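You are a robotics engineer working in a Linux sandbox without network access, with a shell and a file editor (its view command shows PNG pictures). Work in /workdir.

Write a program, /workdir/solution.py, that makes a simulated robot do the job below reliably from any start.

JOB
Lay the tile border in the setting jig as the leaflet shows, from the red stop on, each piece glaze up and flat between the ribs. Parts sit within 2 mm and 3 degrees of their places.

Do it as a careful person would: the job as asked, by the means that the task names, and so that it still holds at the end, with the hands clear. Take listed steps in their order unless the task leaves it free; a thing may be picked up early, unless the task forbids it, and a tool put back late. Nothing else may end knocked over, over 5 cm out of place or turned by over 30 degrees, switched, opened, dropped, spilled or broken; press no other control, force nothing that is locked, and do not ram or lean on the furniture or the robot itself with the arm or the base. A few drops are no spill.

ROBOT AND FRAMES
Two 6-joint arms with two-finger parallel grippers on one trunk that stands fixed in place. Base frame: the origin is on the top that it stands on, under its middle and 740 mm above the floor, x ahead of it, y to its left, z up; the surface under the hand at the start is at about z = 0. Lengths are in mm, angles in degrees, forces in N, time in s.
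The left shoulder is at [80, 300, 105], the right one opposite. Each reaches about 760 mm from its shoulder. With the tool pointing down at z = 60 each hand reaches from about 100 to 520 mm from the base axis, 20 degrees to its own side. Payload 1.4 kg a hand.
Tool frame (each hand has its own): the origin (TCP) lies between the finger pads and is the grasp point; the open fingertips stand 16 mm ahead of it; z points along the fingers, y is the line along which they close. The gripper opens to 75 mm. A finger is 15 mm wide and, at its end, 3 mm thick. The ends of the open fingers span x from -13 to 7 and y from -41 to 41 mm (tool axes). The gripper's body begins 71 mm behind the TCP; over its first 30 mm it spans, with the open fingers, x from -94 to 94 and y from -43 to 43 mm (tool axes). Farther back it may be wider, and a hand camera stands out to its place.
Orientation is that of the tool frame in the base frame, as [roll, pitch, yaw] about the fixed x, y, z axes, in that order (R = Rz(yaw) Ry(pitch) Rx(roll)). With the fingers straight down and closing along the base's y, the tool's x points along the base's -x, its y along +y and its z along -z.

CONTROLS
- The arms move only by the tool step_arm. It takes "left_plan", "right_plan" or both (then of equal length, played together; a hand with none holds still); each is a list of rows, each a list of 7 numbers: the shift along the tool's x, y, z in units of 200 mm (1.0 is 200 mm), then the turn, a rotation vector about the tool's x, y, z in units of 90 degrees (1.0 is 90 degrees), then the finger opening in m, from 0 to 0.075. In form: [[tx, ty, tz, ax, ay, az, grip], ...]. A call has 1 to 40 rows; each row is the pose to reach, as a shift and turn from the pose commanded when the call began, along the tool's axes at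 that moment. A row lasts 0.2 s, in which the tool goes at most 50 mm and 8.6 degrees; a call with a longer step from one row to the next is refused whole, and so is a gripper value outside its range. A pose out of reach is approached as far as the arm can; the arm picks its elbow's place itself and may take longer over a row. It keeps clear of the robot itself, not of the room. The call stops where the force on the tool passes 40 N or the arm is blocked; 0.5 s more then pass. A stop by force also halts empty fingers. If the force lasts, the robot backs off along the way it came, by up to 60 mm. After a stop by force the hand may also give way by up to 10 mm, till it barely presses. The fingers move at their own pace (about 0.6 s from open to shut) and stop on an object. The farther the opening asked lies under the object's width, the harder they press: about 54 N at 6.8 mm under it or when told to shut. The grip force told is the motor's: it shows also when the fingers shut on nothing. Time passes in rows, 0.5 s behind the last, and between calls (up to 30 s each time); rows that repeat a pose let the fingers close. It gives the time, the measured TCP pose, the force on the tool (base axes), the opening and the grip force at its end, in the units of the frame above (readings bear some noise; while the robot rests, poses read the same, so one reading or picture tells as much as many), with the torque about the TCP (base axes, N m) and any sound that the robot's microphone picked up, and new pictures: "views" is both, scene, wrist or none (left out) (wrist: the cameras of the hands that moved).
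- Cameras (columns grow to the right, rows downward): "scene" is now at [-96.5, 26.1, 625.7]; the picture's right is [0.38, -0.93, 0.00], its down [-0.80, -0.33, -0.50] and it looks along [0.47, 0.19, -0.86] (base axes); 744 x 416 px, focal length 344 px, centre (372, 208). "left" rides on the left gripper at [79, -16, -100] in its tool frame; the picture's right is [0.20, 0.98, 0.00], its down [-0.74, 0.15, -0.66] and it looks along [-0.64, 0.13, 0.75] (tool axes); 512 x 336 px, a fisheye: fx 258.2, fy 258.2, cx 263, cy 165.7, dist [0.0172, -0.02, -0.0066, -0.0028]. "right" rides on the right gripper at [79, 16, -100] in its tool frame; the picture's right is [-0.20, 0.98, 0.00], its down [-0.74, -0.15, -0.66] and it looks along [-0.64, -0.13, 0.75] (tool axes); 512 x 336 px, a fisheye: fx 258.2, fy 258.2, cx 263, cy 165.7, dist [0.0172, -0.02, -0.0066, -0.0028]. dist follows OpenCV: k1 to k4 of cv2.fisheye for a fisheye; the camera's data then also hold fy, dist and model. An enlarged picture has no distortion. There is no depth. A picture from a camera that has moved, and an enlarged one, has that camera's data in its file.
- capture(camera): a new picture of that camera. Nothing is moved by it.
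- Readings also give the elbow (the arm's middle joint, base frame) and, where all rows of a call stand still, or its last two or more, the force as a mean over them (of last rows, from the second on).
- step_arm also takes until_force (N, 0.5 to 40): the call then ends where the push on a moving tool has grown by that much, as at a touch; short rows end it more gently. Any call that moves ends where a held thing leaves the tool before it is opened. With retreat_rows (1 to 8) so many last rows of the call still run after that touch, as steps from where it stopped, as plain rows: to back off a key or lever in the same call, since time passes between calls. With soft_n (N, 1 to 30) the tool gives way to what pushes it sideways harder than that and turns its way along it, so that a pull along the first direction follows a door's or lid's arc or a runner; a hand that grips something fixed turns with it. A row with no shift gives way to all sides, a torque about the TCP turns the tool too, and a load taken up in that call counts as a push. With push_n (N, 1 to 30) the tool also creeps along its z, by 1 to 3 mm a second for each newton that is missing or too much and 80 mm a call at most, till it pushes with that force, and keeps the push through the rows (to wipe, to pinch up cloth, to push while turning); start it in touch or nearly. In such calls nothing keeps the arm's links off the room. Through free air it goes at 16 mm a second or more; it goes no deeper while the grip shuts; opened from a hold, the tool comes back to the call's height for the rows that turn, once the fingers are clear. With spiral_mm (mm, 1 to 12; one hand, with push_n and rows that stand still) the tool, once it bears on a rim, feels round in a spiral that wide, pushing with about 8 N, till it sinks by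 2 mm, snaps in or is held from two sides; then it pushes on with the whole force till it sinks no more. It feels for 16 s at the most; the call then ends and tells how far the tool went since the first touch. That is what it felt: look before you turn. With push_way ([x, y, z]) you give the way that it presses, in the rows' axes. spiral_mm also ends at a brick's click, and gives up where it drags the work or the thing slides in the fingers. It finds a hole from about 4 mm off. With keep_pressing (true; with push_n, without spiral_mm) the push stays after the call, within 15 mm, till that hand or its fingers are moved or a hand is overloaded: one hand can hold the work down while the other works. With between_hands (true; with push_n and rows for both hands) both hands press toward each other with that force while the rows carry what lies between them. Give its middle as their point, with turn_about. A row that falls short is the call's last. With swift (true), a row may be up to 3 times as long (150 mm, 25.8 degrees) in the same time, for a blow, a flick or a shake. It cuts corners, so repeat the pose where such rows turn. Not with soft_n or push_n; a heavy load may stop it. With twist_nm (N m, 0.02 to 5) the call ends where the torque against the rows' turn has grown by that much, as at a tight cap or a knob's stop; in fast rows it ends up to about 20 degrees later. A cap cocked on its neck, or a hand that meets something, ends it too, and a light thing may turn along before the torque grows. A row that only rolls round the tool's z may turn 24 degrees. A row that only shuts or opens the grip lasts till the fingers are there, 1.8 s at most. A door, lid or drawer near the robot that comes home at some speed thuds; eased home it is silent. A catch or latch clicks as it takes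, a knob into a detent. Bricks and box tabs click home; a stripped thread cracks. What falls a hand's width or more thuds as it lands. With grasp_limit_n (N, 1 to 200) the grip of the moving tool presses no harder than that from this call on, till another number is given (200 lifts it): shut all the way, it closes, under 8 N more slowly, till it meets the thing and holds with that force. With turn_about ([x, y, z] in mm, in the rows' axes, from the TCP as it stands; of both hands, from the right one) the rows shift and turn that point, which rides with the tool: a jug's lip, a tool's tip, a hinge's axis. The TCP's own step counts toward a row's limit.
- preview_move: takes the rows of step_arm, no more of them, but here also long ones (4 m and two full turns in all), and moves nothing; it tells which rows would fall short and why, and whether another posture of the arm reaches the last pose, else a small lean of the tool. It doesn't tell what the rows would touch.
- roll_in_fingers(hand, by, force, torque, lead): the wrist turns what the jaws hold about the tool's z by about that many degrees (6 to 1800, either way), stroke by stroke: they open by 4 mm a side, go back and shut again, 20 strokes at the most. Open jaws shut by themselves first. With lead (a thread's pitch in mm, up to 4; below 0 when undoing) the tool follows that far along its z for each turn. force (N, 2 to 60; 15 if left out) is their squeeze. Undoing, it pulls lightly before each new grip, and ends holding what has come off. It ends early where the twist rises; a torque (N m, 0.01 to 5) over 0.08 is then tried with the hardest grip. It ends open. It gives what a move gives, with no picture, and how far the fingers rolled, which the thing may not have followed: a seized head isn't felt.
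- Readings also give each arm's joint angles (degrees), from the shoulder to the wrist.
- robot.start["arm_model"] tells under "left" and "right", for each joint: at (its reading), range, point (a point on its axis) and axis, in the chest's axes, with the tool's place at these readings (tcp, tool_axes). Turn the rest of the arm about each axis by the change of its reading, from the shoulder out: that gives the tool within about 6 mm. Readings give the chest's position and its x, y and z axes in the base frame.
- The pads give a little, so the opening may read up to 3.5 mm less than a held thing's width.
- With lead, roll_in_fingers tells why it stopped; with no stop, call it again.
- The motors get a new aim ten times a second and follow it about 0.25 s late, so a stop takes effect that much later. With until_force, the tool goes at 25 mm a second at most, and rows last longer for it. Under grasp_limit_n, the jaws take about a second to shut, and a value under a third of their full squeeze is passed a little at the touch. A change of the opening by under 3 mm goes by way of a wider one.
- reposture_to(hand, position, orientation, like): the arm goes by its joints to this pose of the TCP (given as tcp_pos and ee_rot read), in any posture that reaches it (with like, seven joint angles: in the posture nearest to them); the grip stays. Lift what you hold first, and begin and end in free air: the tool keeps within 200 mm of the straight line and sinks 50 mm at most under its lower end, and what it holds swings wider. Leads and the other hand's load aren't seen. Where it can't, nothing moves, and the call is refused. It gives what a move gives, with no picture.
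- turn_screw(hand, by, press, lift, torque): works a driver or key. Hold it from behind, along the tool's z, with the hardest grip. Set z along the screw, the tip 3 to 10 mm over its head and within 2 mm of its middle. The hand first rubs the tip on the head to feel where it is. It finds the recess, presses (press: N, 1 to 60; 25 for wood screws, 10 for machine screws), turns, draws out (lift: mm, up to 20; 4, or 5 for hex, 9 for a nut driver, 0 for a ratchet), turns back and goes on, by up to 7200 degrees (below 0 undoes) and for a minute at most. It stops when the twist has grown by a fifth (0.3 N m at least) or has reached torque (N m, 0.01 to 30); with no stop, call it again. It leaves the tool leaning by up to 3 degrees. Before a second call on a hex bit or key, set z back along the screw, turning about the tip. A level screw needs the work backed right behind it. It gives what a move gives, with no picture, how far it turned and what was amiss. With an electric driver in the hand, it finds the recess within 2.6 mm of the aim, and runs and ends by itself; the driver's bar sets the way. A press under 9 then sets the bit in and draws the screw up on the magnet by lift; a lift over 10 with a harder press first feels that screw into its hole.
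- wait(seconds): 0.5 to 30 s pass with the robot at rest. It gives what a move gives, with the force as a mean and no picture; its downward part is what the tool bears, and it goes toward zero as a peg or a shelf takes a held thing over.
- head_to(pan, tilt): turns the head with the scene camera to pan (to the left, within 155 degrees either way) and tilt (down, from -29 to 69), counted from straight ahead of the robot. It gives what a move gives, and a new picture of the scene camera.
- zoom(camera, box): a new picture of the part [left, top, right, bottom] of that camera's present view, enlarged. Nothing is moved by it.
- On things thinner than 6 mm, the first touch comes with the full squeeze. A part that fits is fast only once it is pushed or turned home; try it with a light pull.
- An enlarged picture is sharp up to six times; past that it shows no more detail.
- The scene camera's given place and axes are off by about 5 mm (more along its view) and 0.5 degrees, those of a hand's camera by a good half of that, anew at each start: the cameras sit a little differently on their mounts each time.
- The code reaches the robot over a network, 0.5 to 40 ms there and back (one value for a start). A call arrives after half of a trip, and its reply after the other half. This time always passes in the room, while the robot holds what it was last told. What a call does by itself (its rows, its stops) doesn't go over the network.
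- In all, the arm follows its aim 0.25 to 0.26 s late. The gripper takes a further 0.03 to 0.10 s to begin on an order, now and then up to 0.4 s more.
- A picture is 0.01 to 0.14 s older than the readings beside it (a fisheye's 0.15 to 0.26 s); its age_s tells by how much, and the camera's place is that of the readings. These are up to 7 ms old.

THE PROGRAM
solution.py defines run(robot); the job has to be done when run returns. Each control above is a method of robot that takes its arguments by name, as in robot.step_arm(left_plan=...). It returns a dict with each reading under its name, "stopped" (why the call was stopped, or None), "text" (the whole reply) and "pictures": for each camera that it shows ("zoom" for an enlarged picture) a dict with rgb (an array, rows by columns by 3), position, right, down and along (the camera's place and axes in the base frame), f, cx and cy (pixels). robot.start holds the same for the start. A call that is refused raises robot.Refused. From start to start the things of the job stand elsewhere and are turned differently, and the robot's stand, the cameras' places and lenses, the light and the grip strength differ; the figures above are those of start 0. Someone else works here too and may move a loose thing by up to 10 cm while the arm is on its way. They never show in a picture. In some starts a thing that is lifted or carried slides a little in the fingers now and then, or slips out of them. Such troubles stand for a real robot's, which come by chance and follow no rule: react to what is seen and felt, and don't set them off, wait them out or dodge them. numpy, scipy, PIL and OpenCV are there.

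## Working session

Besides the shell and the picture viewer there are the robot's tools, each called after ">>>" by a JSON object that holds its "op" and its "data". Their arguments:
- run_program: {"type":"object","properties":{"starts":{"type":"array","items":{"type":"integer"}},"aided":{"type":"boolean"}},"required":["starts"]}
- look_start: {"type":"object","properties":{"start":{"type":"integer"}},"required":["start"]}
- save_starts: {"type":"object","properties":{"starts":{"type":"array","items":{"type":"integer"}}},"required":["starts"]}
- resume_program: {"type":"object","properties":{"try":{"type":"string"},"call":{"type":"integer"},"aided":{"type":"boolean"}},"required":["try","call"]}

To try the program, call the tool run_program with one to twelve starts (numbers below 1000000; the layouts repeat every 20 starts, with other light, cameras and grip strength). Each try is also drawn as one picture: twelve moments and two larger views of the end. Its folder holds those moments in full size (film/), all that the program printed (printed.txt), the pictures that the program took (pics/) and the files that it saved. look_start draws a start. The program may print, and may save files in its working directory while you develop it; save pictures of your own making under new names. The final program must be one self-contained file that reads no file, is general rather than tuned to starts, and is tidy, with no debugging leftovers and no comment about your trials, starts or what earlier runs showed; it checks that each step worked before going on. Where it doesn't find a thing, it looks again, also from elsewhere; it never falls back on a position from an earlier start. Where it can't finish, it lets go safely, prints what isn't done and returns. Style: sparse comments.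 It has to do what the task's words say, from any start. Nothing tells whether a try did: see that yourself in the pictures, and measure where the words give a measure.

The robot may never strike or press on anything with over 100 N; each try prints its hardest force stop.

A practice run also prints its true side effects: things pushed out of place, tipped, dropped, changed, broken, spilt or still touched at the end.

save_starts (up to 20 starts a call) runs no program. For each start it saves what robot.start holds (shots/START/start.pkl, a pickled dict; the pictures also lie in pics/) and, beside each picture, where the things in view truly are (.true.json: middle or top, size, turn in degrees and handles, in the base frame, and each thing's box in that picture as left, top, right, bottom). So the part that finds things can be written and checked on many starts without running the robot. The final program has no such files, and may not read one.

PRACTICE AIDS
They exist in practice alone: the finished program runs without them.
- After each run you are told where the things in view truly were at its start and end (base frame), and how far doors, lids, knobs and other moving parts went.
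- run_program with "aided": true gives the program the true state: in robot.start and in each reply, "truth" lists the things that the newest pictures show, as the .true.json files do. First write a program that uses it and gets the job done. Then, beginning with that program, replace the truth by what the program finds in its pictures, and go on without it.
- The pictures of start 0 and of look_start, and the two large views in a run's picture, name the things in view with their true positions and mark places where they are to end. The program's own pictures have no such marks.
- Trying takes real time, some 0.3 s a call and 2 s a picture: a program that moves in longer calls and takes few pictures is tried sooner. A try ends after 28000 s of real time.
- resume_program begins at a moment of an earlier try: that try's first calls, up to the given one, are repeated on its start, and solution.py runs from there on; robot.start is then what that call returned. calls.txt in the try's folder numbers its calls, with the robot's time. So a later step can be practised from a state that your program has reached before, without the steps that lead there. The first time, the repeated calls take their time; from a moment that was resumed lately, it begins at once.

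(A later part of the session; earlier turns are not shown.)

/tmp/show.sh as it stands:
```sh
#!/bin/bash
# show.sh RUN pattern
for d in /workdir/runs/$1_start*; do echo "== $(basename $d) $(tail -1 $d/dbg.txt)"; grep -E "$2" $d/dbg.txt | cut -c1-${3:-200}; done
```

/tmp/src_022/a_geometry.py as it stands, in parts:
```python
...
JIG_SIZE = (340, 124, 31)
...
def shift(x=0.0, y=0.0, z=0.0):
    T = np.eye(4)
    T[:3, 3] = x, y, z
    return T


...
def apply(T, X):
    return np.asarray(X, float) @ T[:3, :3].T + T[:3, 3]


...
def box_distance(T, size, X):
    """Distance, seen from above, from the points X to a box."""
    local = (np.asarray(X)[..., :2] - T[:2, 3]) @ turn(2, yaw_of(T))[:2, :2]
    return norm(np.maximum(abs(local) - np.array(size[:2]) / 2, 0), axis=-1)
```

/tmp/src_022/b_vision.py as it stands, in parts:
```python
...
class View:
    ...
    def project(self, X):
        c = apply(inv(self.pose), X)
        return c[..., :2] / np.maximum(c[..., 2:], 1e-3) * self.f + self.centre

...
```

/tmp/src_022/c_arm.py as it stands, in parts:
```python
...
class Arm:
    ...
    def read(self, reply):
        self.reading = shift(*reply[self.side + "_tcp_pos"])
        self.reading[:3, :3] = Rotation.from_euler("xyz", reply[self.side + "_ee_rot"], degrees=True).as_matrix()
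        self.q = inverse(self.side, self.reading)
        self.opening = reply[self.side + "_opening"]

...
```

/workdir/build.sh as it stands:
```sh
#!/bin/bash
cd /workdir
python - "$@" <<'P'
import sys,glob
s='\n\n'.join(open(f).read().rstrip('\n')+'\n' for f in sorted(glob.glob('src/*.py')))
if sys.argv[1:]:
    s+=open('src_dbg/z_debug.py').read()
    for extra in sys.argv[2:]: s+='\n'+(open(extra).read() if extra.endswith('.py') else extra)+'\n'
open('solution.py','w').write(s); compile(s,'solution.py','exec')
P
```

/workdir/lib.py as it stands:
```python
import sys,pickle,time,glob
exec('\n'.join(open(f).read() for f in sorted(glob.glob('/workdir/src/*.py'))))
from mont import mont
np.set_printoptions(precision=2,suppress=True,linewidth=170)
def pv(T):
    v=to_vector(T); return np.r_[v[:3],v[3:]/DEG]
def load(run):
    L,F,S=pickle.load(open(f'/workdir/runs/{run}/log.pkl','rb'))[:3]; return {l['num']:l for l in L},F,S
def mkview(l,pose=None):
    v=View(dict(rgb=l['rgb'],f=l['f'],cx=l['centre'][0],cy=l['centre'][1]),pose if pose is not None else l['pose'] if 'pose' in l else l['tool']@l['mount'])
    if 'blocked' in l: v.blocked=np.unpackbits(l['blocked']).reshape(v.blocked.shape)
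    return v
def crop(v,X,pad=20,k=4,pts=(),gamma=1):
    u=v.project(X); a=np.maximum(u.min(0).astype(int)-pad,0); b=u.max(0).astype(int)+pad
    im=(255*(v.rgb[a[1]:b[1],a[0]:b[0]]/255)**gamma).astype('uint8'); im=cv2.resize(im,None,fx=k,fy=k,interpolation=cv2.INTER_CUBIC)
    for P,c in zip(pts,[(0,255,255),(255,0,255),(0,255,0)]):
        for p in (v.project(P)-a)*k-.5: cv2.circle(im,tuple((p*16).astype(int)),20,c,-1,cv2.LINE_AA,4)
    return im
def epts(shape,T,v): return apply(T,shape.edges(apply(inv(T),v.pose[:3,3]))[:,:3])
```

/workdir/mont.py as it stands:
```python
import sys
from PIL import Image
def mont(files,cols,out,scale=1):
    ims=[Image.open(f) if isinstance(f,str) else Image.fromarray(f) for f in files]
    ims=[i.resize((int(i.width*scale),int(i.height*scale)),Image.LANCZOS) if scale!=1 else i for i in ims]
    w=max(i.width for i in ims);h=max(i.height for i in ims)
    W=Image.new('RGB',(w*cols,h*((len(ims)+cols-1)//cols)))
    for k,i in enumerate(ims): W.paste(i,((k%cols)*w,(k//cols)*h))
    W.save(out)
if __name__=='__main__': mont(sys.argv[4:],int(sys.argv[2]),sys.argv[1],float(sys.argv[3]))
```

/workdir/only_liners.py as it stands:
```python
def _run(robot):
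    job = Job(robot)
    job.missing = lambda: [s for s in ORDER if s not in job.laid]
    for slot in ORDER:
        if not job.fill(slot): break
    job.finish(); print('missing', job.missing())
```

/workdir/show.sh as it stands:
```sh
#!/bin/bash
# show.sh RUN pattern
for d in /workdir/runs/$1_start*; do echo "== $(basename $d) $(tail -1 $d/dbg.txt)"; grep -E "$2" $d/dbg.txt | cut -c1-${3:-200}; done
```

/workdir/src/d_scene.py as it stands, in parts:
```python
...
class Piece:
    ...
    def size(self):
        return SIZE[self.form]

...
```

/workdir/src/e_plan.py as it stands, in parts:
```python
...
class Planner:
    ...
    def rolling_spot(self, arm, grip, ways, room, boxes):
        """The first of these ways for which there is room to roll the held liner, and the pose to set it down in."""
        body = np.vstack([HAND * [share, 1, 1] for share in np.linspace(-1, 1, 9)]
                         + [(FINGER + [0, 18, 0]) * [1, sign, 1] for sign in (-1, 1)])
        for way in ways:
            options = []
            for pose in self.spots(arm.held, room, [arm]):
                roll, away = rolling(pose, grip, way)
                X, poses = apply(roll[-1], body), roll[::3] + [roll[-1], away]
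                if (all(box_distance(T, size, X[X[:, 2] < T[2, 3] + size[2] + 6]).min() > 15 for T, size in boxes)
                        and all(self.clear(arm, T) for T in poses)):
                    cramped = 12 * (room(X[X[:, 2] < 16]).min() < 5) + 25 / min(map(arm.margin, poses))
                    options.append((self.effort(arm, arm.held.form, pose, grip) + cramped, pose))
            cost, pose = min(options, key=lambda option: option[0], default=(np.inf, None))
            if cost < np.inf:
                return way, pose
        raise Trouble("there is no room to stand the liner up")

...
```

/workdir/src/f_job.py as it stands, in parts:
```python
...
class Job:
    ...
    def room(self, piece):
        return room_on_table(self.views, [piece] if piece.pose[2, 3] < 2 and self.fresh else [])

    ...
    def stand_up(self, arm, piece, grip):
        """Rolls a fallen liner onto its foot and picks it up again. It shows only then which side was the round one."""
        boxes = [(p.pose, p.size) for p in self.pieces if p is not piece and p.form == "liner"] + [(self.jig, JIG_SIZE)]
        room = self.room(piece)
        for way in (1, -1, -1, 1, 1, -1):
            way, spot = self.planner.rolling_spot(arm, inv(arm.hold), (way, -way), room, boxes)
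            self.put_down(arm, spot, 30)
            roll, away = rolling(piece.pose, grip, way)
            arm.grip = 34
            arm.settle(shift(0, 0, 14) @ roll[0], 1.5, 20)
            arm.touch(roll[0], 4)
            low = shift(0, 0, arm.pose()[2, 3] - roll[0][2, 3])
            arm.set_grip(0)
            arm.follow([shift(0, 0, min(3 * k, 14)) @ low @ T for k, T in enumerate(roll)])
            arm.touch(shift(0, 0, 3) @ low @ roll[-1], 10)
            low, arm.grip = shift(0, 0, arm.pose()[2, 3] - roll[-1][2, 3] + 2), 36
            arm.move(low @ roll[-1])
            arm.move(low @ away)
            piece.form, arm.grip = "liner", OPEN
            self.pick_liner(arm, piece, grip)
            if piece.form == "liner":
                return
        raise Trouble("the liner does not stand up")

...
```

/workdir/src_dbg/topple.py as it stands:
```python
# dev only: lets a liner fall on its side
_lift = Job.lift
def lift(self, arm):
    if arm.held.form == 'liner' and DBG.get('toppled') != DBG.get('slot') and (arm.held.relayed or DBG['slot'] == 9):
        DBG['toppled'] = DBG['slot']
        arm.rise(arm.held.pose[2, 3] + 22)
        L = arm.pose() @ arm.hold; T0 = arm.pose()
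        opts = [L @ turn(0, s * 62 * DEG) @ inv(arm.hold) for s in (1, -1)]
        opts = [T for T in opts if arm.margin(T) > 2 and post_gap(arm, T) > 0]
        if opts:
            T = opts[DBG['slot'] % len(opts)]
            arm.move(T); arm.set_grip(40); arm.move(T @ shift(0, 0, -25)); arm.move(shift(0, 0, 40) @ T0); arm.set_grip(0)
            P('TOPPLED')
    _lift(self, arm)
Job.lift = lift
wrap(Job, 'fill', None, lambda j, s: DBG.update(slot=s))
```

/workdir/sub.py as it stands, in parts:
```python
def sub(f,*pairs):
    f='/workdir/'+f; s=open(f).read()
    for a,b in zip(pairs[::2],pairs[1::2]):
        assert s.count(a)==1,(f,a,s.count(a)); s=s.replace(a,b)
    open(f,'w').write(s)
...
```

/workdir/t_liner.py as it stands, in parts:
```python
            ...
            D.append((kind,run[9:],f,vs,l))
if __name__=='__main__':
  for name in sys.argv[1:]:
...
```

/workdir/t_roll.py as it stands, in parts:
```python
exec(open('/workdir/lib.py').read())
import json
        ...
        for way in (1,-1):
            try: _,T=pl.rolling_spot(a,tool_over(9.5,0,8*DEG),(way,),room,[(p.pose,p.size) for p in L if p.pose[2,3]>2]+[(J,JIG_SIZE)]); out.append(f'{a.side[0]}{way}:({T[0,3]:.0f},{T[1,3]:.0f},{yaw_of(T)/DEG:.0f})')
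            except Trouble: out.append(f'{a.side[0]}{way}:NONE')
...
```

```bash
cd /workdir && sed -i 's/^ROLL = .*/ROLL = (-23 * DEG, 44 * DEG)/' src/e_plan.py && python - <<'P'
from sub import *
sub('src/e_plan.py',"box_distance(T, size, X[X[:, 2] < T[2, 3] + size[2] + 6]).min() > 15","box_distance(T, size, X[X[:, 2] < T[2, 3] + size[2] + 4]).min() > 12","room(X[X[:, 2] < 16]).min() < 5","room(X[X[:, 2] < 12]).min() < 8")
sub('src/f_job.py',"+ [(self.jig, JIG_SIZE)]\n        room",'+ [(shift(0, 0, -14) @ self.jig, JIG_SIZE)]\n        room')
sub('t_roll.py',"+[(J,JIG_SIZE)])","+[(shift(0,0,-14)@J,JIG_SIZE)])")
P
(timeout 560 python t_roll.py 19 17 7 6 12 > /tmp/o1 2>&1 & timeout 560 python t_roll.py 13 8 10 15 11 > /tmp/o2 2>&1; wait; cat /tmp/o1 /tmp/o2)
```

```text
6 5 25s l1:(290,260,0) l-1:(305,300,20) r1:(200,-80,0) r-1:NONE
19 5 20s l1:NONE l-1:(290,220,0) r1:(290,-400,-20) r-1:(290,-400,20)
12 5 23s l1:NONE l-1:(200,60,-20) r1:(125,-20,60) r-1:(305,-380,-20)
7 5 29s l1:NONE l-1:NONE r1:(290,-320,-20) r-1:(305,-320,20)
17 5 28s l1:NONE l-1:(290,300,0) r1:(275,-320,-20) r-1:(290,-320,0)
8 5 28s l1:(230,160,-80) l-1:(170,0,40) r1:(125,-20,60) r-1:(305,-360,20)
15 5 21s l1:(230,160,-80) l-1:(110,-40,-80) r1:(125,-20,60) r-1:(305,-360,-20)
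13 5 21s l1:NONE l-1:NONE r1:(290,-280,0) r-1:(290,-300,0)
10 5 34s l1:(200,120,-100) l-1:(110,-40,-80) r1:(125,-20,60) r-1:(185,20,80)
11 4 28s l1:(230,160,-80) l-1:NONE r1:(170,-40,60) r-1:(200,20,80)
```

```bash
cd /workdir && ./build.sh dbg only_liners.py src_dbg/topple.py "ORDER=[8,9]"
```

```text
(no output)
```

>>> {"op": "run_program", "data": {"starts": [6,8,19,12,7,13], "aided": true}}

```text
start 6: the program ran to its end; ended at 413 s after 234 calls; force stops 0; side effects: none; picture: runs/024_start6/film.png
truly, at the start (base frame, mm): setting jig middle [370.0, -280.0, 16.0], turned 167.0 degrees; blue narrow tile middle [249.0, 36.0, 10.0], turned -90.0 degrees; white square tile middle [333.0, 156.0, 10.0], turned 49.0 degrees; orange narrow tile middle [449.0, -476.0, 10.0], turned 20.0 degrees; green square tile middle [254.0, 136.0, 10.0], turned -88.0 degrees; orange narrow tile middle [424.0, 23.0, 10.0], turned 33.0 degrees; white square tile middle [260.0, -493.0, 10.0], turned -88.0 degrees; blue narrow tile middle [389.0, -477.0, 10.0], turned -81.0 degrees; green square tile middle [334.0, 31.0, 10.0], turned 0.0 degrees; black pencil liner middle [367.0, -557.0, 15.0], turned 5.0 degrees; black pencil liner middle [372.0, -611.0, 15.0], turned 5.0 degrees; grey square tile middle [443.0, 127.0, 10.0], turned -96.0 degrees; white narrow tile middle [326.0, -489.0, 10.0], turned 5.0 degrees; grey trim tray middle [366.0, -545.0, 7.0], turned -85.0 degrees; grey tile tray middle [346.0, 86.0, 7.0], turned -93.0 degrees; yellow t-shirt middle [660.0, 151.0, 34.0]
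truly, at the end (base frame, mm): setting jig middle [370.0, -280.0, 16.0], turned 167.0 degrees; blue narrow tile middle [249.0, 36.0, 10.0], turned -90.0 degrees; white square tile middle [333.0, 156.0, 10.0], turned 49.0 degrees; orange narrow tile middle [449.0, -476.0, 10.0], turned 20.0 degrees; green square tile middle [254.0, 136.0, 10.0], turned -88.0 degrees; orange narrow tile middle [424.0, 23.0, 10.0], turned 33.0 degrees; white square tile middle [260.0, -493.0, 10.0], turned -88.0 degrees; blue narrow tile middle [389.0, -477.0, 10.0], turned -81.0 degrees; green square tile middle [334.0, 31.0, 10.0], turned 0.0 degrees; black pencil liner middle [378.0, -245.0, 33.0], turned -13.0 degrees; black pencil liner middle [362.0, -314.0, 33.0], turned -13.0 degrees
Looking again: the black liner is not in the fingers.
missing []

start 8: the program ran to its end; ended at 579 s after 276 calls; force stops 0; side effects: none; picture: runs/024_start8/film.png
truly, at the start (base frame, mm): setting jig middle [381.0, 171.0, 16.0], turned 105.0 degrees; blue narrow tile middle [281.0, 472.0, 10.0], turned -86.0 degrees; white square tile middle [371.0, 562.0, 10.0], turned 21.0 degrees; orange narrow tile middle [497.0, -82.0, 10.0], turned -91.0 degrees; green square tile middle [279.0, 572.0, 10.0], turned -84.0 degrees; orange narrow tile middle [471.0, 475.0, 10.0], turned -91.0 degrees; white square tile middle [278.0, -89.0, 10.0], turned -91.0 degrees; blue narrow tile middle [394.0, -79.0, 10.0], turned 18.0 degrees; green square tile middle [376.0, 478.0, 10.0], turned -90.0 degrees; black pencil liner middle [380.0, -160.0, 15.0], turned 2.0 degrees; black pencil liner middle [382.0, -214.0, 15.0], turned 2.0 degrees; grey trim tray middle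 [380.0, -148.0, 7.0], turned -88.0 degrees; grey tile tray middle [375.0, 528.0, 7.0], turned -89.0 degrees; white narrow tile middle [344.0, -89.0, 10.0], turned 2.0 degrees; red t-shirt middle [670.0, -231.0, 34.0]; grey square tile middle [469.0, 575.0, 10.0], turned -92.0 degrees
truly, at the end (base frame, mm): setting jig middle [381.0, 171.0, 16.0], turned 105.0 degrees; blue narrow tile middle [281.0, 472.0, 10.0], turned -86.0 degrees; white square tile middle [371.0, 562.0, 10.0], turned 21.0 degrees; orange narrow tile middle [497.0, -82.0, 10.0], turned -91.0 degrees; green square tile middle [279.0, 572.0, 10.0], turned -84.0 degrees; orange narrow tile middle [471.0, 475.0, 10.0], turned -91.0 degrees; white square tile middle [278.0, -89.0, 10.0], turned -91.0 degrees; blue narrow tile middle [394.0, -79.0, 10.0], turned 18.0 degrees; green square tile middle [376.0, 478.0, 10.0], turned -90.0 degrees; black pencil liner middle [347.0, 162.0, 33.0], turned 105.0 degrees; black pencil liner middle [415.0, 181.0, 33.0], turned 105.0 degrees
Looking again: the black liner is not in the fingers.
missing []

start 19: the program ran to its end; ended at 347 s after 179 calls; force stops 0; side effects: none; picture: runs/024_start19/film.png
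truly, at the start (base frame, mm): setting jig middle [326.0, 82.0, 16.0], turned -1.0 degrees; blue narrow tile middle [198.0, 395.0, 10.0], turned -96.0 degrees; white square tile middle [307.0, 480.0, 10.0], turned -103.0 degrees; orange narrow tile middle [429.0, -118.0, 10.0], turned -85.0 degrees; green square tile middle [213.0, 494.0, 10.0], turned -94.0 degrees; orange narrow tile middle [385.0, 382.0, 10.0], turned 52.0 degrees; white square tile middle [229.0, -132.0, 10.0], turned -90.0 degrees; blue narrow tile middle [359.0, -122.0, 10.0], turned -83.0 degrees; green square tile middle [308.0, 401.0, 10.0], turned 37.0 degrees; black pencil liner middle [333.0, -201.0, 15.0], turned 3.0 degrees; black pencil liner middle [313.0, -409.0, 11.0], turned -20.0 degrees; grey trim tray middle [333.0, -189.0, 7.0], turned -87.0 degrees; grey square tile middle [401.0, 466.0, 10.0], turned -102.0 degrees; grey tile tray middle [300.0, 435.0, 7.0], turned -99.0 degrees; white narrow tile middle [295.0, -131.0, 10.0], turned 3.0 degrees; red t-shirt middle [620.0, -281.0, 34.0]
truly, at the end (base frame, mm): setting jig middle [326.0, 82.0, 16.0], turned -1.0 degrees; blue narrow tile middle [198.0, 395.0, 10.0], turned -96.0 degrees; white square tile middle [307.0, 480.0, 10.0], turned -103.0 degrees; orange narrow tile middle [429.0, -118.0, 10.0], turned -85.0 degrees; green square tile middle [213.0, 494.0, 10.0], turned -94.0 degrees; orange narrow tile middle [385.0, 382.0, 10.0], turned 52.0 degrees; white square tile middle [229.0, -132.0, 10.0], turned -90.0 degrees; blue narrow tile middle [359.0, -122.0, 10.0], turned -83.0 degrees; green square tile middle [308.0, 401.0, 10.0], turned 37.0 degrees; black pencil liner middle [325.0, 47.0, 33.0], turned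 -1.0 degrees; black pencil liner middle [327.0, 118.0, 33.0], turned 179.0 degrees
missing []

start 12: the program ran to its end; ended at 863 s after 479 calls; force stops 0; side effects: none; picture: runs/024_start12/film.png
truly, at the start (base frame, mm): setting jig middle [358.0, 181.0, 16.0], turned 160.0 degrees; blue narrow tile middle [252.0, 450.0, 10.0], turned -102.0 degrees; white square tile middle [375.0, 534.0, 10.0], turned -42.0 degrees; orange narrow tile middle [463.0, -97.0, 10.0], turned -87.0 degrees; green square tile middle [278.0, 546.0, 10.0], turned -100.0 degrees; orange narrow tile middle [435.0, 400.0, 10.0], turned -107.0 degrees; white square tile middle [263.0, -102.0, 10.0], turned -92.0 degrees; blue narrow tile middle [391.0, -115.0, 10.0], turned -73.0 degrees; green square tile middle [361.0, 426.0, 10.0], turned 128.0 degrees; black pencil liner middle [364.0, -175.0, 15.0], turned 1.0 degrees; black pencil liner middle [363.0, -328.0, 11.0], turned 177.0 degrees; grey trim tray middle [363.0, -163.0, 7.0], turned -89.0 degrees; white narrow tile middle [329.0, -104.0, 10.0], turned 1.0 degrees; grey tile tray middle [358.0, 478.0, 7.0], turned -105.0 degrees; red t-shirt middle [670.0, -231.0, 34.0]; grey square tile middle [461.0, 496.0, 10.0], turned -108.0 degrees
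truly, at the end (base frame, mm): setting jig middle [358.0, 181.0, 16.0], turned 160.0 degrees; blue narrow tile middle [252.0, 450.0, 10.0], turned -102.0 degrees; white square tile middle [375.0, 534.0, 10.0], turned -42.0 degrees; orange narrow tile middle [463.0, -97.0, 10.0], turned -87.0 degrees; green square tile middle [278.0, 546.0, 10.0], turned -100.0 degrees; orange narrow tile middle [435.0, 400.0, 10.0], turned -107.0 degrees; white square tile middle [263.0, -102.0, 10.0], turned -92.0 degrees; blue narrow tile middle [391.0, -115.0, 10.0], turned -73.0 degrees; green square tile middle [361.0, 426.0, 10.0], turned 128.0 degrees; black pencil liner middle [346.0, 148.0, 33.0], turned 160.0 degrees; black pencil liner middle [370.0, 214.0, 33.0], turned -20.0 degrees
Looking again: the black liner is not in the fingers.
Looking again: the black liner does not go into its place.
missing []

start 7: the program ran to its end; ended at 492 s after 243 calls; force stops 0; side effects: none; picture: runs/024_start7/film.png
truly, at the start (base frame, mm): setting jig middle [320.0, 210.0, 16.0], turned -90.0 degrees; blue narrow tile middle [239.0, 530.0, 10.0], turned 95.0 degrees; white square tile middle [331.0, 631.0, 10.0], turned -21.0 degrees; orange narrow tile middle [433.0, -23.0, 10.0], turned -47.0 degrees; green square tile middle [248.0, 624.0, 10.0], turned -85.0 degrees; orange narrow tile middle [438.0, 523.0, 10.0], turned -92.0 degrees; white square tile middle [229.0, -50.0, 10.0], turned -91.0 degrees; blue narrow tile middle [359.0, -44.0, 10.0], turned -84.0 degrees; green square tile middle [343.0, 528.0, 10.0], turned -91.0 degrees; black pencil liner middle [331.0, -121.0, 15.0], turned 2.0 degrees; black pencil liner middle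 [289.0, -305.0, 11.0], turned 14.0 degrees; grey trim tray middle [331.0, -109.0, 7.0], turned -88.0 degrees; tile border leaflet middle [620.0, 200.0, 133.0], turned -93.0 degrees; red t-shirt middle [620.0, -181.0, 34.0]; white narrow tile middle [295.0, -50.0, 10.0], turned 2.0 degrees; grey tile tray middle [343.0, 578.0, 7.0], turned -90.0 degrees
truly, at the end (base frame, mm): setting jig middle [320.0, 210.0, 16.0], turned -90.0 degrees; blue narrow tile middle [239.0, 530.0, 10.0], turned 95.0 degrees; white square tile middle [331.0, 631.0, 10.0], turned -21.0 degrees; orange narrow tile middle [433.0, -23.0, 10.0], turned -47.0 degrees; green square tile middle [248.0, 624.0, 10.0], turned -85.0 degrees; orange narrow tile middle [438.0, 523.0, 10.0], turned -92.0 degrees; white square tile middle [229.0, -50.0, 10.0], turned -91.0 degrees; blue narrow tile middle [359.0, -44.0, 10.0], turned -84.0 degrees; green square tile middle [343.0, 528.0, 10.0], turned -91.0 degrees; black pencil liner middle [285.0, 210.0, 33.0], turned 90.0 degrees; black pencil liner middle [356.0, 210.0, 33.0], turned 90.0 degrees
Looking again: the black liner is not in the fingers.
missing []

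start 13: the program ran to its end; ended at 647 s after 324 calls; force stops 0; side effects: none; picture: runs/024_start13/film.png
truly, at the start (base frame, mm): setting jig middle [270.0, 210.0, 16.0], turned -90.0 degrees; blue narrow tile middle [183.0, 498.0, 10.0], turned -86.0 degrees; white square tile middle [276.0, 600.0, 10.0], turned -93.0 degrees; orange narrow tile middle [375.0, -50.0, 10.0], turned -88.0 degrees; green square tile middle [181.0, 598.0, 10.0], turned -84.0 degrees; orange narrow tile middle [373.0, 501.0, 10.0], turned -91.0 degrees; white square tile middle [175.0, -53.0, 10.0], turned -93.0 degrees; blue narrow tile middle [305.0, -50.0, 10.0], turned -86.0 degrees; green square tile middle [278.0, 505.0, 10.0], turned -90.0 degrees; black pencil liner middle [275.0, -127.0, 15.0], turned 0.0 degrees; black pencil liner middle [275.0, -181.0, 15.0], turned 0.0 degrees; tile border leaflet middle [572.0, 211.0, 133.0], turned -94.0 degrees; red t-shirt middle [570.0, -181.0, 34.0]; grey trim tray middle [275.0, -115.0, 7.0], turned -90.0 degrees; grey tile tray middle [277.0, 555.0, 7.0], turned -89.0 degrees; white narrow tile middle [241.0, -55.0, 10.0], turned 0.0 degrees
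truly, at the end (base frame, mm): setting jig middle [270.0, 210.0, 16.0], turned -90.0 degrees; blue narrow tile middle [183.0, 498.0, 10.0], turned -86.0 degrees; white square tile middle [276.0, 600.0, 10.0], turned -93.0 degrees; orange narrow tile middle [375.0, -50.0, 10.0], turned -88.0 degrees; green square tile middle [181.0, 598.0, 10.0], turned -84.0 degrees; orange narrow tile middle [373.0, 501.0, 10.0], turned -91.0 degrees; white square tile middle [175.0, -53.0, 10.0], turned -93.0 degrees; blue narrow tile middle [305.0, -50.0, 10.0], turned -86.0 degrees; green square tile middle [278.0, 505.0, 10.0], turned -90.0 degrees; black pencil liner middle [235.0, 210.0, 33.0], turned 90.0 degrees; black pencil liner middle [305.0, 210.0, 33.0], turned 90.0 degrees
Looking again: the black liner is not in the fingers.
Looking again: the piece cannot be seen from above.
missing []
```

```bash
cd /workdir && ./show.sh 024 "TROUBLE|PICK|STOPPED|TEXT|INSERT|FEEL|ODD|SLID|grasped|SOUND|TOPPLED|STANDUP|PUT" 150 | sed 's/TRUE black pencil liner/T/; s/  */ /g; s/black liner//' | grep -v "grasped 15" | awk '/== /{n=0} n++<44'
```

```text
== 024_start12 [863] calls 479 looks 30 real 1201 cpu 107
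[146] PICK call 55 right  [ 368.11 -329.42 0. ] spin 180 tilt 0 relay [140. -20.]
[178] PUT call 70 [140. -20. 0.]
[201] PICK call 81 left  [143.97 -15.85 0. ] spin 0 tilt 8 
[286] INSERT True (-1,) [-0.6 -0.42 3.98 0.24 -1.95 -0.21] [-0. 0.5 0. -0.1 0.3 -0.2]
[309] FEEL ends [0.21 0.83] y 0.40 T [0.01 0.29] z[22.0, 44.0] mid 0.0 tilt 0
[327] PICK call 163 right  [ 356. -175.03 4. ] spin 0 tilt 0 relay [110. 0.]
[369] PUT call 179 [110. 0. 0.]
[385] TOPPLED
[385] TROUBLE the  is not in the fingers call 187 pic 18
[399] PICK call 197 right  [ 366.86 -177.47 4. ] spin 0 tilt 0 relay [140. -20.]
[444] PUT call 212 [140. -20. 0.]
[466] PICK call 223 left  [144.06 -16.44 0. ] spin 180 tilt 8 
[554] INSERT False (1,) [47.13 1.15 6.31 0.14 3.33 0.03] [ 0. -0.2 0. 0. -0.4 -0.2]
[588] INSERT False (-1,) [-50.23 1.89 8.87 0.05 -2.44 0.02] [ 0. -0.3 0. 0. -0.4 -0.2]
[621] INSERT False (1,) [47.84 0.57 4.91 0.09 2.99 -0.11] [ 0. -0.3 0. 0. -0.3 -0.1]
[654] INSERT False (-1,) [-49.86 1.45 9.83 0.06 -2.43 -0.11] [-0. -0.3 0. 0. -0.2 -0.1]
[654] TROUBLE the  does not go into its place call 367 pic 25
[654] PUT call 367 [147.11 -18.47 0.58]
[694] PICK call 391 right  [ 157.6 -124.42 0. ] spin 0 tilt 0 relay [140. 0.]
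[741] PUT call 407 [140. 0. 0.]
[756] PICK call 416 left  [143.75 2.94 0. ] spin 180 tilt 8 
[829] INSERT True (1,) [0.81 0.69 0.99 0.36 2.21 0.1 ] [-0. -0.1 0. 0. -0.2 -0.1]
[851] FEEL ends [0.2 0.18] y -0.35 T [-0.01 -0.29] z[22.0, 44.0] mid 0.0 tilt 0
== 024_start13 [647] calls 324 looks 25 real 908 cpu 89
[140] PICK call 53 left  [ 274.21 -128.35 4. ] spin 0 tilt 8 
[226] INSERT True (-1,) [-0.48 -0.46 3.36 -0.13 -2.68 -0.25] [-0. 0.4 0. -0.1 -0.2 0. ]
[249] FEEL ends [0.19 0.17] y 0.61 T [0. 0.4] z[22.0, 44.0] mid 0.0 tilt 0
[265] PICK call 127 left  [ 273.98 -180.17 4. ] spin 0 tilt 24 
[313] grasped 16.1 liner hold [-0.05 0. 1.18 0. 0.12 0. ]
[330] TOPPLED
[330] TROUBLE the  is not in the fingers call 155 pic 19
[353] PICK call 167 left  [ 272.92 -185.24 4. ] spin 0 tilt 24 
[386] TROUBLE the piece cannot be seen from above call 172 pic 20
[409] PICK call 183 right ASKEW  [ 272.56 -186.42 4. ] spin 0 tilt 16 relay [125. 180.]
[516] PUT call 250 [125. 180. 0.]
[541] PICK call 263 left  [129.7 182.9 0. ] spin 180 tilt 16 
[614] INSERT True (-1,) [ 0.28 -0.1 3.27 0.09 -2.48 -0.01] [ 0. -0. -0. 0. -0.4 -0.2]
[638] FEEL ends [0.56 0.25] y 0.10 T [ 0. -0.4] z[22.0, 44.0] mid 0.0 tilt 0
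== 024_start19 [347] calls 179 looks 20 real 465 cpu 32
[150] PICK call 53 right  [ 320.33 -197.44 4. ] spin 0 tilt 8 
[212] INSERT True (-1,) [ 0.77 0.38 0.78 0.02 -2.38 -0.25] [-0. -0.2 -0. 0. 0.5 0.2]
[235] FEEL ends [-0.1 -0.03] y 0.35 T [-0.39 0.39] z[22.0, 44.0] mid 0.0 tilt 0
[235] PICK call 113 right  [ 299.72 -405.65 0. ] spin 180 tilt 8 
[306] INSERT True (1,) [ 0.6 -0.71 2.17 -0.4 0.37 0.02] [ 0. 0.6 -0. -0.1 -0.6 0.5]
[332] FEEL ends [0.16 0.52] y 0.19 T [0.37 0.61] z[22.0, 44.0] mid 0.0 tilt 0
== 024_start6 [413] calls 234 looks 22 real 626 cpu 49
[119] PICK call 47 right  [ 364.76 -560.1 4. ] spin 0 tilt 8 
[171] INSERT True (-1,) [-0.08 0.46 4.7 0.15 -2.51 0.11] [-0. -0. -0. 0. 1.1 0.1]
[196] FEEL ends [ 0.04 -0.05] y 0.24 T [ 0.08 -0.5 ] z[22.0, 44.0] mid 0.0 tilt 0
[196] PICK call 101 right  [ 370.02 -614.46 4. ] spin 0 tilt 8 
[233] TOPPLED
[233] TROUBLE the  is not in the fingers call 124 pic 17
[245] ODD black pencil liner [371.0, -588.0, 12.0] yaw 5.0 tilt 90 [4.0, 20.0]
[245] PICK call 134 right  [ 366.45 -591.57 4. ] spin 0 tilt 8 
[282] grasped 21.4 fallen liner hold [-0.51 0. -6.65 0. -0.19 0. ]
[282] STANDUP call 152
[282] PUT call 152 [200. -80. 0.]
[383] INSERT True (-1,) [-0.57 0.24 3.57 0.09 -2.25 -0.1 ] [-0. -0.2 0. 0. 0.2 0.1]
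[404] FEEL ends [-0.13 -0.53] y -0.35 T [ 0.15 -0.47] z[22.0, 44.0] mid 0.0 tilt 0
== 024_start7 [492] calls 243 looks 22 real 723 cpu 67
[146] PICK call 54 left  [ 326.35 -122.83 4. ] spin 180 tilt 8 
[224] INSERT True (1,) [-0.33 1.44 2.23 0.24 2.98 -0.23] [-0. -0.1 0. 0. -0. -0.1]
[248] FEEL ends [ 0.47 -0.44] y 0.61 T [0. 0.4] z[22.0, 44.0] mid 0.0 tilt 0
[260] PICK call 123 right  [ 283.24 -306.14 0. ] spin 0 tilt 0 relay [140. 20.]
[295] PUT call 136 [140. 20. 0.]
[311] TOPPLED
[311] TROUBLE the  is not in the fingers call 144 pic 17
[323] PICK call 154 right  [ 282.62 -303.43 0. ] spin 0 tilt 0 relay [140. 20.]
[366] PUT call 170 [140. 20. 0.]
[389] PICK call 182 left  [136.57 17.22 0. ] spin 180 tilt 0 
[459] INSERT True (1,) [-0.06 -0.32 3.14 0.14 1.91 -0.12] [-0. -0.4 0. 0.1 -0. 0. ]
[483] FEEL ends [-0.13 -0.77] y 0.43 T [0. 0.6] z[22.0, 44.0] mid 0.0 tilt 0
== 024_start8 [579] calls 276 looks 23 real 832 cpu 91
[152] PICK call 56 right  [ 372.79 -207.2 4. ] spin 0 tilt 8 relay [140. 0.]
[186] PUT call 69 [140. 0. 0.]
[206] PICK call 80 left  [134.3 -5.28 0. ] spin 180 tilt 0 
[288] INSERT True (1,) [-0.52 -0.62 2.98 -0.49 2.66 -0.03] [-0. -0.5 0.7 0.1 -1.1 0. ]
[312] FEEL ends [-0.54 -0.32] y -0.49 T [ 0.86 -0.03] z[22.0, 44.0] mid 0.0 tilt 0
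[327] PICK call 156 right  [ 370.96 -153.44 4. ] spin 0 tilt 8 relay [155. 0.]
[374] PUT call 172 [155. 0. 0.]
[390] TOPPLED
[390] TROUBLE the  is not in the fingers call 180 pic 18
[404] PICK call 190 right  [ 372.22 -154.7 4. ] spin 0 tilt 8 relay [140. 0.]
[452] PUT call 205 [140. 0. 0.]
[471] PICK call 215 left  [134.24 -5.45 0. ] spin 180 tilt 8 
[544] INSERT True (1,) [-0.54 0.64 2.26 -0.33 2.07 0.03] [-0. -0.4 0. 0.1 -0. -0. ]
[566] FEEL ends [-0.61 -0.12] y -0.65 T [ 0.11 -0.23] z[22.0, 44.0] mid 0.0 tilt 0
```

```bash
cd /workdir && awk '/^\[466\] PICK/{p=1} p' runs/024_start12/dbg.txt | grep -v "settle\|fit#.*jig" | head -62 | cut -c1-170 | sed 's/TRUE black pencil liner/T/; s/  */ /g'; grep inspect runs/024_start12/dbg.txt | cut -c1-200 | sed 's/TRUE black pencil liner/T/; s/  */ /g'
```

```text
[466] PICK call 223 left black liner [144.06 -16.44 0. ] spin 180 tilt 8 
[492] fit#20 liner sup 0.90/40 [-0. 7.32 -0.6 -0.01 -0.31 -0.33]
[492] fit#20 fallen liner sup 0.61/51 [ 0. 9.97 -2.45 0. -0.16 -0.38]
[495] tv True cmd 34.0 is 32.0 Fz 1.4
[496] tv True cmd 34.0 is 32.4 Fz -0.7
[497] tv True cmd 26.0 is 27.2 Fz 0.9
[498] tv True cmd 23.0 is 24.0 Fz 0.9
[500] tv True cmd 20.0 is 23.9 Fz 4.0
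[501] tv True cmd 17.0 is 23.8 Fz 5.5
[501] touch 7.8 4 tipz 23.8
[502] tv True cmd 31.8 is 29.6 Fz 0.7
[502] LOCATE [147.1 -18.82 1.79 0. 0. 99.59] rough [154.31 -17.55 0. ] T [154.0, -125.0, 11.0] yaw 100.0 tilt 0 z [0.0, 22.0]
[508] grasped 15.6 liner hold [ 0.31 -0. -0.5 0. 0.04 0. ]
[518] fit#21 liner sup 0.53/17 [-0. -0.37 0.04 0.05 -0.3 -0.19]
[518] fit#21 liner sup 0.53/17 [ 0. -0.32 0.38 0.04 -1.05 -0.11]
[518] inspect [ 3.15 0.39 33.18 -0.05 -1.07 -0.5 ] tips 9.0 [-0. -0.4 0. 0.1 -0.3 -0.2] T [ 0.01 -70.51] z[22.0, 44.0] mid 0.0 tilt 0
[523] fit#22 liner sup 0.53/17 [ 0. -0.25 0.04 0.03 -0.35 -0.18]
[523] fit#22 liner sup 0.59/17 [ 0. -0.21 0.39 0.03 -1.2 -0.08]
[523] inspect [-26.14 0.39 23.38 0.12 3.22 -0.19] tips 9.0 [ 0. -0.2 0. 0. -0.4 -0.2] T [ 0.01 -70.51] z[22.0, 44.0] mid 0.0 tilt 0
[526] mv True cmd [-179.6 35. 24.6 128. 35. 8.5] is [-183.2 36.3 29.7 124. 35.2 8.2] F [ 0.8 -0. -0.1]
[527] mv True cmd [-179.6 35. 24.6 128. 35. 8.5] is [-182.7 36.2 28.3 124.7 35.2 8.4] F [ 1.3 0.6 -0.6]
[528] mv True cmd [-179.6 35. 24.6 128. 35. 8.5] is [-182.4 35.8 27.4 124.9 34.3 7. ] F [0.9 0.2 0.2]
[529] mv True cmd [-179.6 35. 24.6 128. 35. 8.5] is [-175.8 34.8 16.9 132. 34. 7.7] F [-0.2 0.9 -2.1]
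[530] mv True cmd [-179.6 35. 24.6 128. 35. 8.5] is [-176. 34.3 17.2 131.8 34.1 7.5] F [-0.7 0.8 -1.5]
[532] mv True cmd [-179.6 35. 24.6 128. 35. 8.5] is [-178.4 33.9 20. 129.4 35.1 7. ] F [ 1.2 -0.1 -2.7]
[533] mv True cmd [-179.6 35. 24.6 128. 35. 8.5] is [-178.7 33.2 21.4 129. 34.5 7.9] F [-1. -0.6 -3.1]
[534] mv True cmd [-179.6 35. 24.6 128. 35. 8.5] is [-180.1 33.7 27.6 127.3 34.4 9.3] F [-0.7 1.1 -2.2]
[535] mv True cmd [-179.6 35. 24.6 128. 35. 8.5] is [-179.8 32.7 27.2 127.7 34.7 10. ] F [ 2.6 0.3 -2.4]
[536] mv True cmd [-179.6 35. 24.6 128. 35. 8.5] is [-180.3 33.9 27.3 127.2 35.4 9.6] F [ 0.2 -1.1 -1.5]
[537] mv True cmd [-179.6 35. 14.1 128. 35. -2. ] is [-181.2 34.2 20.5 126.2 35.6 0.1] F [ 0.2 -0.2 -0.5]
[538] mv True cmd [-174.6 37. 14.1 133. 37. -2. ] is [-174.1 36. 11.3 133.5 36.9 -3.8] F [-0.6 -0.3 -1.8]
[540] mv True cmd [-169.6 33. 14.1 138. 33. -2. ] is [-169.7 33.6 13.3 137.9 34.4 -2.9] F [-0.6 1.2 -1.5]
[541] mv True cmd [-164.6 36.5 14.1 143. 36.5 -2. ] is [-165.4 35.1 12.5 142.2 36.5 -3.9] F [-1.2 -0.5 -1.4]
[542] mv True cmd [-159.6 33.5 14.1 148. 33.5 -2. ] is [-160.8 33.9 13.5 146.7 35.7 -4. ] F [-2.1 0.4 -2.1]
[543] mv True cmd [-154.6 35. 14.1 153. 35. -2. ] is [-155.7 34.5 13.5 151.8 35.6 -3.5] F [-0.6 1. -1.4]
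[544] mv True cmd [-149.6 35. 14.1 158. 35. -2. ] is [-150. 34.2 13.3 157.5 35.4 -2.6] F [-1.9 -0.2 -1.9]
[545] mv True cmd [-144.6 35. 14.1 163. 35. -2. ] is [-144.6 34.9 13.9 163. 35.6 -2.1] F [-1.2 -0.7 -1.1]
[547] mv True cmd [-139.6 35. 14.1 168. 35. -2. ] is [-140.2 35.1 13.7 167.4 35.8 -2.4] F [-0.6 -0.7 -2.8]
[548] mv True cmd [-134.6 35. 14.1 173. 35. -2. ] is [-135.6 34.7 13.6 172. 35.3 -2.5] F [-0.7 -0.1 -1.2]
[549] mv True cmd [-129.6 35. 14.1 178. 35. -2. ] is [-130.5 34.6 14.3 177. 35.2 -2.9] F [-0.7 -0.2 -2.3]
[550] mv True cmd [-124.6 35. 14.1 183. 35. -2. ] is [-125.4 35.4 13.8 182.2 35.6 -2.3] F [-0.8 0.2 -1.3]
[551] mv True cmd [-119.6 35. 14.1 188. 35. -2. ] is [-120.6 35.3 13.7 186.9 36. -2.5] F [-0.8 -0.2 -1.8]
[552] mv True cmd [-114.6 35. 14.1 193. 35. -2. ] is [-114.9 35. 13.6 192.7 35.7 -3.1] F [-0.5 0.2 -1.9]
[553] mv True cmd [-109.6 35. 14.1 198. 35. -2. ] is [-110.9 34.8 14.7 196.6 35.4 -2.7] F [-1.2 -0.9 -1.6]
[554] mv True cmd [-104.6 35. 14.1 203. 35. -2. ] is [-106.6 36.1 15.3 200.9 36.3 -2.7] F [-0.3 0.3 -2.3]
[554] slide False 16
[554] INSERT False (1,) [47.13 1.15 6.31 0.14 3.33 0.03] [ 0. -0.2 0. 0. -0.4 -0.2]
[556] mv True cmd [-106.6 36.1 30.8 200.9 36.3 12.8] is [-98.6 34.5 18.1 209.4 35.4 12.4] F [ 0. -0.3 -3.5]
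[557] mv True cmd [-106.6 36.1 30.8 200.9 36.3 12.8] is [-98.6 34.5 18.4 209.3 35.4 12.2] F [-0.2 -0.8 -1.8]
[558] mv True cmd [-106.6 36.1 30.8 200.9 36.3 12.8] is [-102.1 36.2 23.5 205.7 35.9 12.5] F [-0.4 -0. -2.3]
[562] fit#23 liner sup 0.53/17 [ 0. -0.27 0.04 0.04 -0.4 -0.21]
[562] fit#23 liner sup 0.53/17 [-0. -0.24 0.39 0.03 -1.2 -0.13]
[562] inspect [25.28 -0.58 25.35 -0.13 -2.73 0.25] tips 9.0 [ 0. -0.3 0. 0. -0.4 -0.2] T [ 0.01 -70.51] z[22.0, 44.0] mid 0.0 tilt 0
[567] mv True cmd [-128. 35. 8.5 179.6 35. 24.6] is [-128. 35.4 9.2 179.5 34.4 26. ] F [ 0.2 0.1 -1.3]
[568] mv True cmd [-128. 35. 8.5 179.6 35. 24.6] is [-128. 35.4 9.1 179.5 34.4 25.9] F [ 1.1 -0.3 -1.6]
[569] mv True cmd [-128. 35. 8.5 179.6 35. 24.6] is [-128.1 34.5 7.4 179.5 35.1 23.6] F [-0.7 -0.9 -1.7]
[570] mv True cmd [-128. 35. -2. 179.6 35. 14.1] is [-134.5 35.5 5.7 173.4 36. 13.4] F [-0.3 0.1 0.7]
[572] mv True cmd [-133. 37. -2. 174.6 37. 14.1] is [-139. 36.3 5.3 168.9 37.3 13. ] F [ 1. -0.1 0.3]
[573] mv True cmd [-138. 33. -2. 169.6 33. 14.1] is [-144.5 34.6 5.1 163.4 35.6 12.3] F [ 0.9 -0.1 -1.3]
[574] mv True cmd [-143. 36.5 -2. 164.6 36.5 14.1] is [-148.4 36.7 5. 159.6 37.7 12.8] F [ 2.1 0.1 -1.3]
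[575] mv True cmd [-148. 33.5 -2. 159.6 33.5 14.1] is [-154.1 34.6 5.3 153.8 35.6 12.6] F [1.8 0.6 0.7]
[576] mv True cmd [-153. 35. -2. 154.6 35. 14.1] is [-158. 35.4 5. 149.9 36.4 12.3] F [ 1.3 0.5 -0.2]
[255] inspect [-1.49 -2.44 32.71 0.21 0.69 -0.56] tips 9.2 [-0. 0.6 0.1 -0.1 0.3 -0.2] T [-9.22 2.25] z[55.0, 77.0] mid 33.0 tilt 0
[260] inspect [25.72 0.23 22.54 0.06 -2.73 -0.05] tips 9.2 [ 0. 0.6 0. -0.1 0.3 -0.2] T [-36.04 -0.07] z[36.0, 77.0] mid 23.0 tilt 4
[518] inspect [ 3.15 0.39 33.18 -0.05 -1.07 -0.5 ] tips 9.0 [-0. -0.4 0. 0.1 -0.3 -0.2] T [ 0.01 -70.51] z[22.0, 44.0] mid 0.0 tilt 0
[523] inspect [-26.14 0.39 23.38 0.12 3.22 -0.19] tips 9.0 [ 0. -0.2 0. 0. -0.4 -0.2] T [ 0.01 -70.51] z[22.0, 44.0] mid 0.0 tilt 0
[562] inspect [25.28 -0.58 25.35 -0.13 -2.73 0.25] tips 9.0 [ 0. -0.3 0. 0. -0.4 -0.2] T [ 0.01 -70.51] z[22.0, 44.0] mid 0.0 tilt 0
[594] inspect [-25.54 -2.03 22.82 -0.01 2.68 0.2 ] tips 9.0 [ 0. -0.3 0. 0. -0.3 -0.1] T [ 0.01 -70.51] z[22.0, 44.0] mid 0.0 tilt 0
[628] inspect [26.31 0.66 23.21 -0.19 -3.12 0.02] tips 9.0 [-0. -0.3 0. 0. -0.2 -0.1] T [ 0.01 -70.51] z[22.0, 44.0] mid 0.0 tilt 0
[810] inspect [-0.76 1.17 33.38 -0.14 -0.23 -0.34] tips 9.8 [ 0. -0.1 0. 0. -0.3 0. ] T [0.59 1. ] z[53.0, 78.0] mid 32.0 tilt 0
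[813] inspect [-26. 0.97 22.65 0.19 3.16 -0.08] tips 9.8 [ 0. -0.1 0. 0. -0.2 -0.1] T [-23.76 0.65] z[33.0, 76.0] mid 22.0 tilt 4
```

```bash
cd /workdir && cat > t_end.py <<'P'
exec(open('/workdir/lib.py').read())
import re
from PIL import Image
def locates():
    for run in sorted(glob.glob('runs/02[1-9]_start*')):
        name=run.split('/')[1]; L,F,S=load(name); last=None
        for line in open(run+'/dbg.txt'):
            if m:=re.search(r'fit#(\d+) fallen liner',line): last=int(m[1])
            if 'LOCATE' in line and 'liner' in line:
                f=[f for f in F if f[0]==last and f[1]=='liner'][-1]; v=mkview(L[last],f[4][0][1])
                yield name,last,v,f[-1],L[last]
if __name__=='__main__':
    D=[(n,k,v,T,{x:l[x] for x in ('truth','side','tool')}) for n,k,v,T,l in locates()]; print(len(D))
    for d in D: d[2].rgb=d[2].rgb.astype('uint8')
    pickle.dump([(n,k,dict(rgb=v.rgb,f=v.f,centre=v.centre,pose=v.pose,blocked=np.packbits(v.blocked)),T,l) for n,k,v,T,l in D],open('/tmp/locs.pkl','wb'))
    pick=[d for d in D if d[0]=='024_start12' and d[1]==20]+D[::4][:17]
    ims=[]
    for n,k,v,T,l in pick:
        im=v.rgb.copy()
        for x in (-154,154):
            u=v.project(apply(T,(x,0,22)))
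            if abs(u).max()<2000: cv2.circle(im,tuple(u.astype(int)),4,(255,0,0),-1)
        w=im.shape[1]; im=im[:int(w*.8),int(w*.25):int(w*.75)]; im=cv2.resize(im,(210,336),interpolation=cv2.INTER_AREA); cv2.putText(im,f'{n[1:3]}_{n[9:]}#{k}',(3,14),0,.5,(0,255,255),1); ims.append(im)
    Image.fromarray(np.vstack([np.hstack(ims[i:i+6]) for i in (0,6,12)])).save('v/ends.png')
P
python t_end.py
```

```text
83
```

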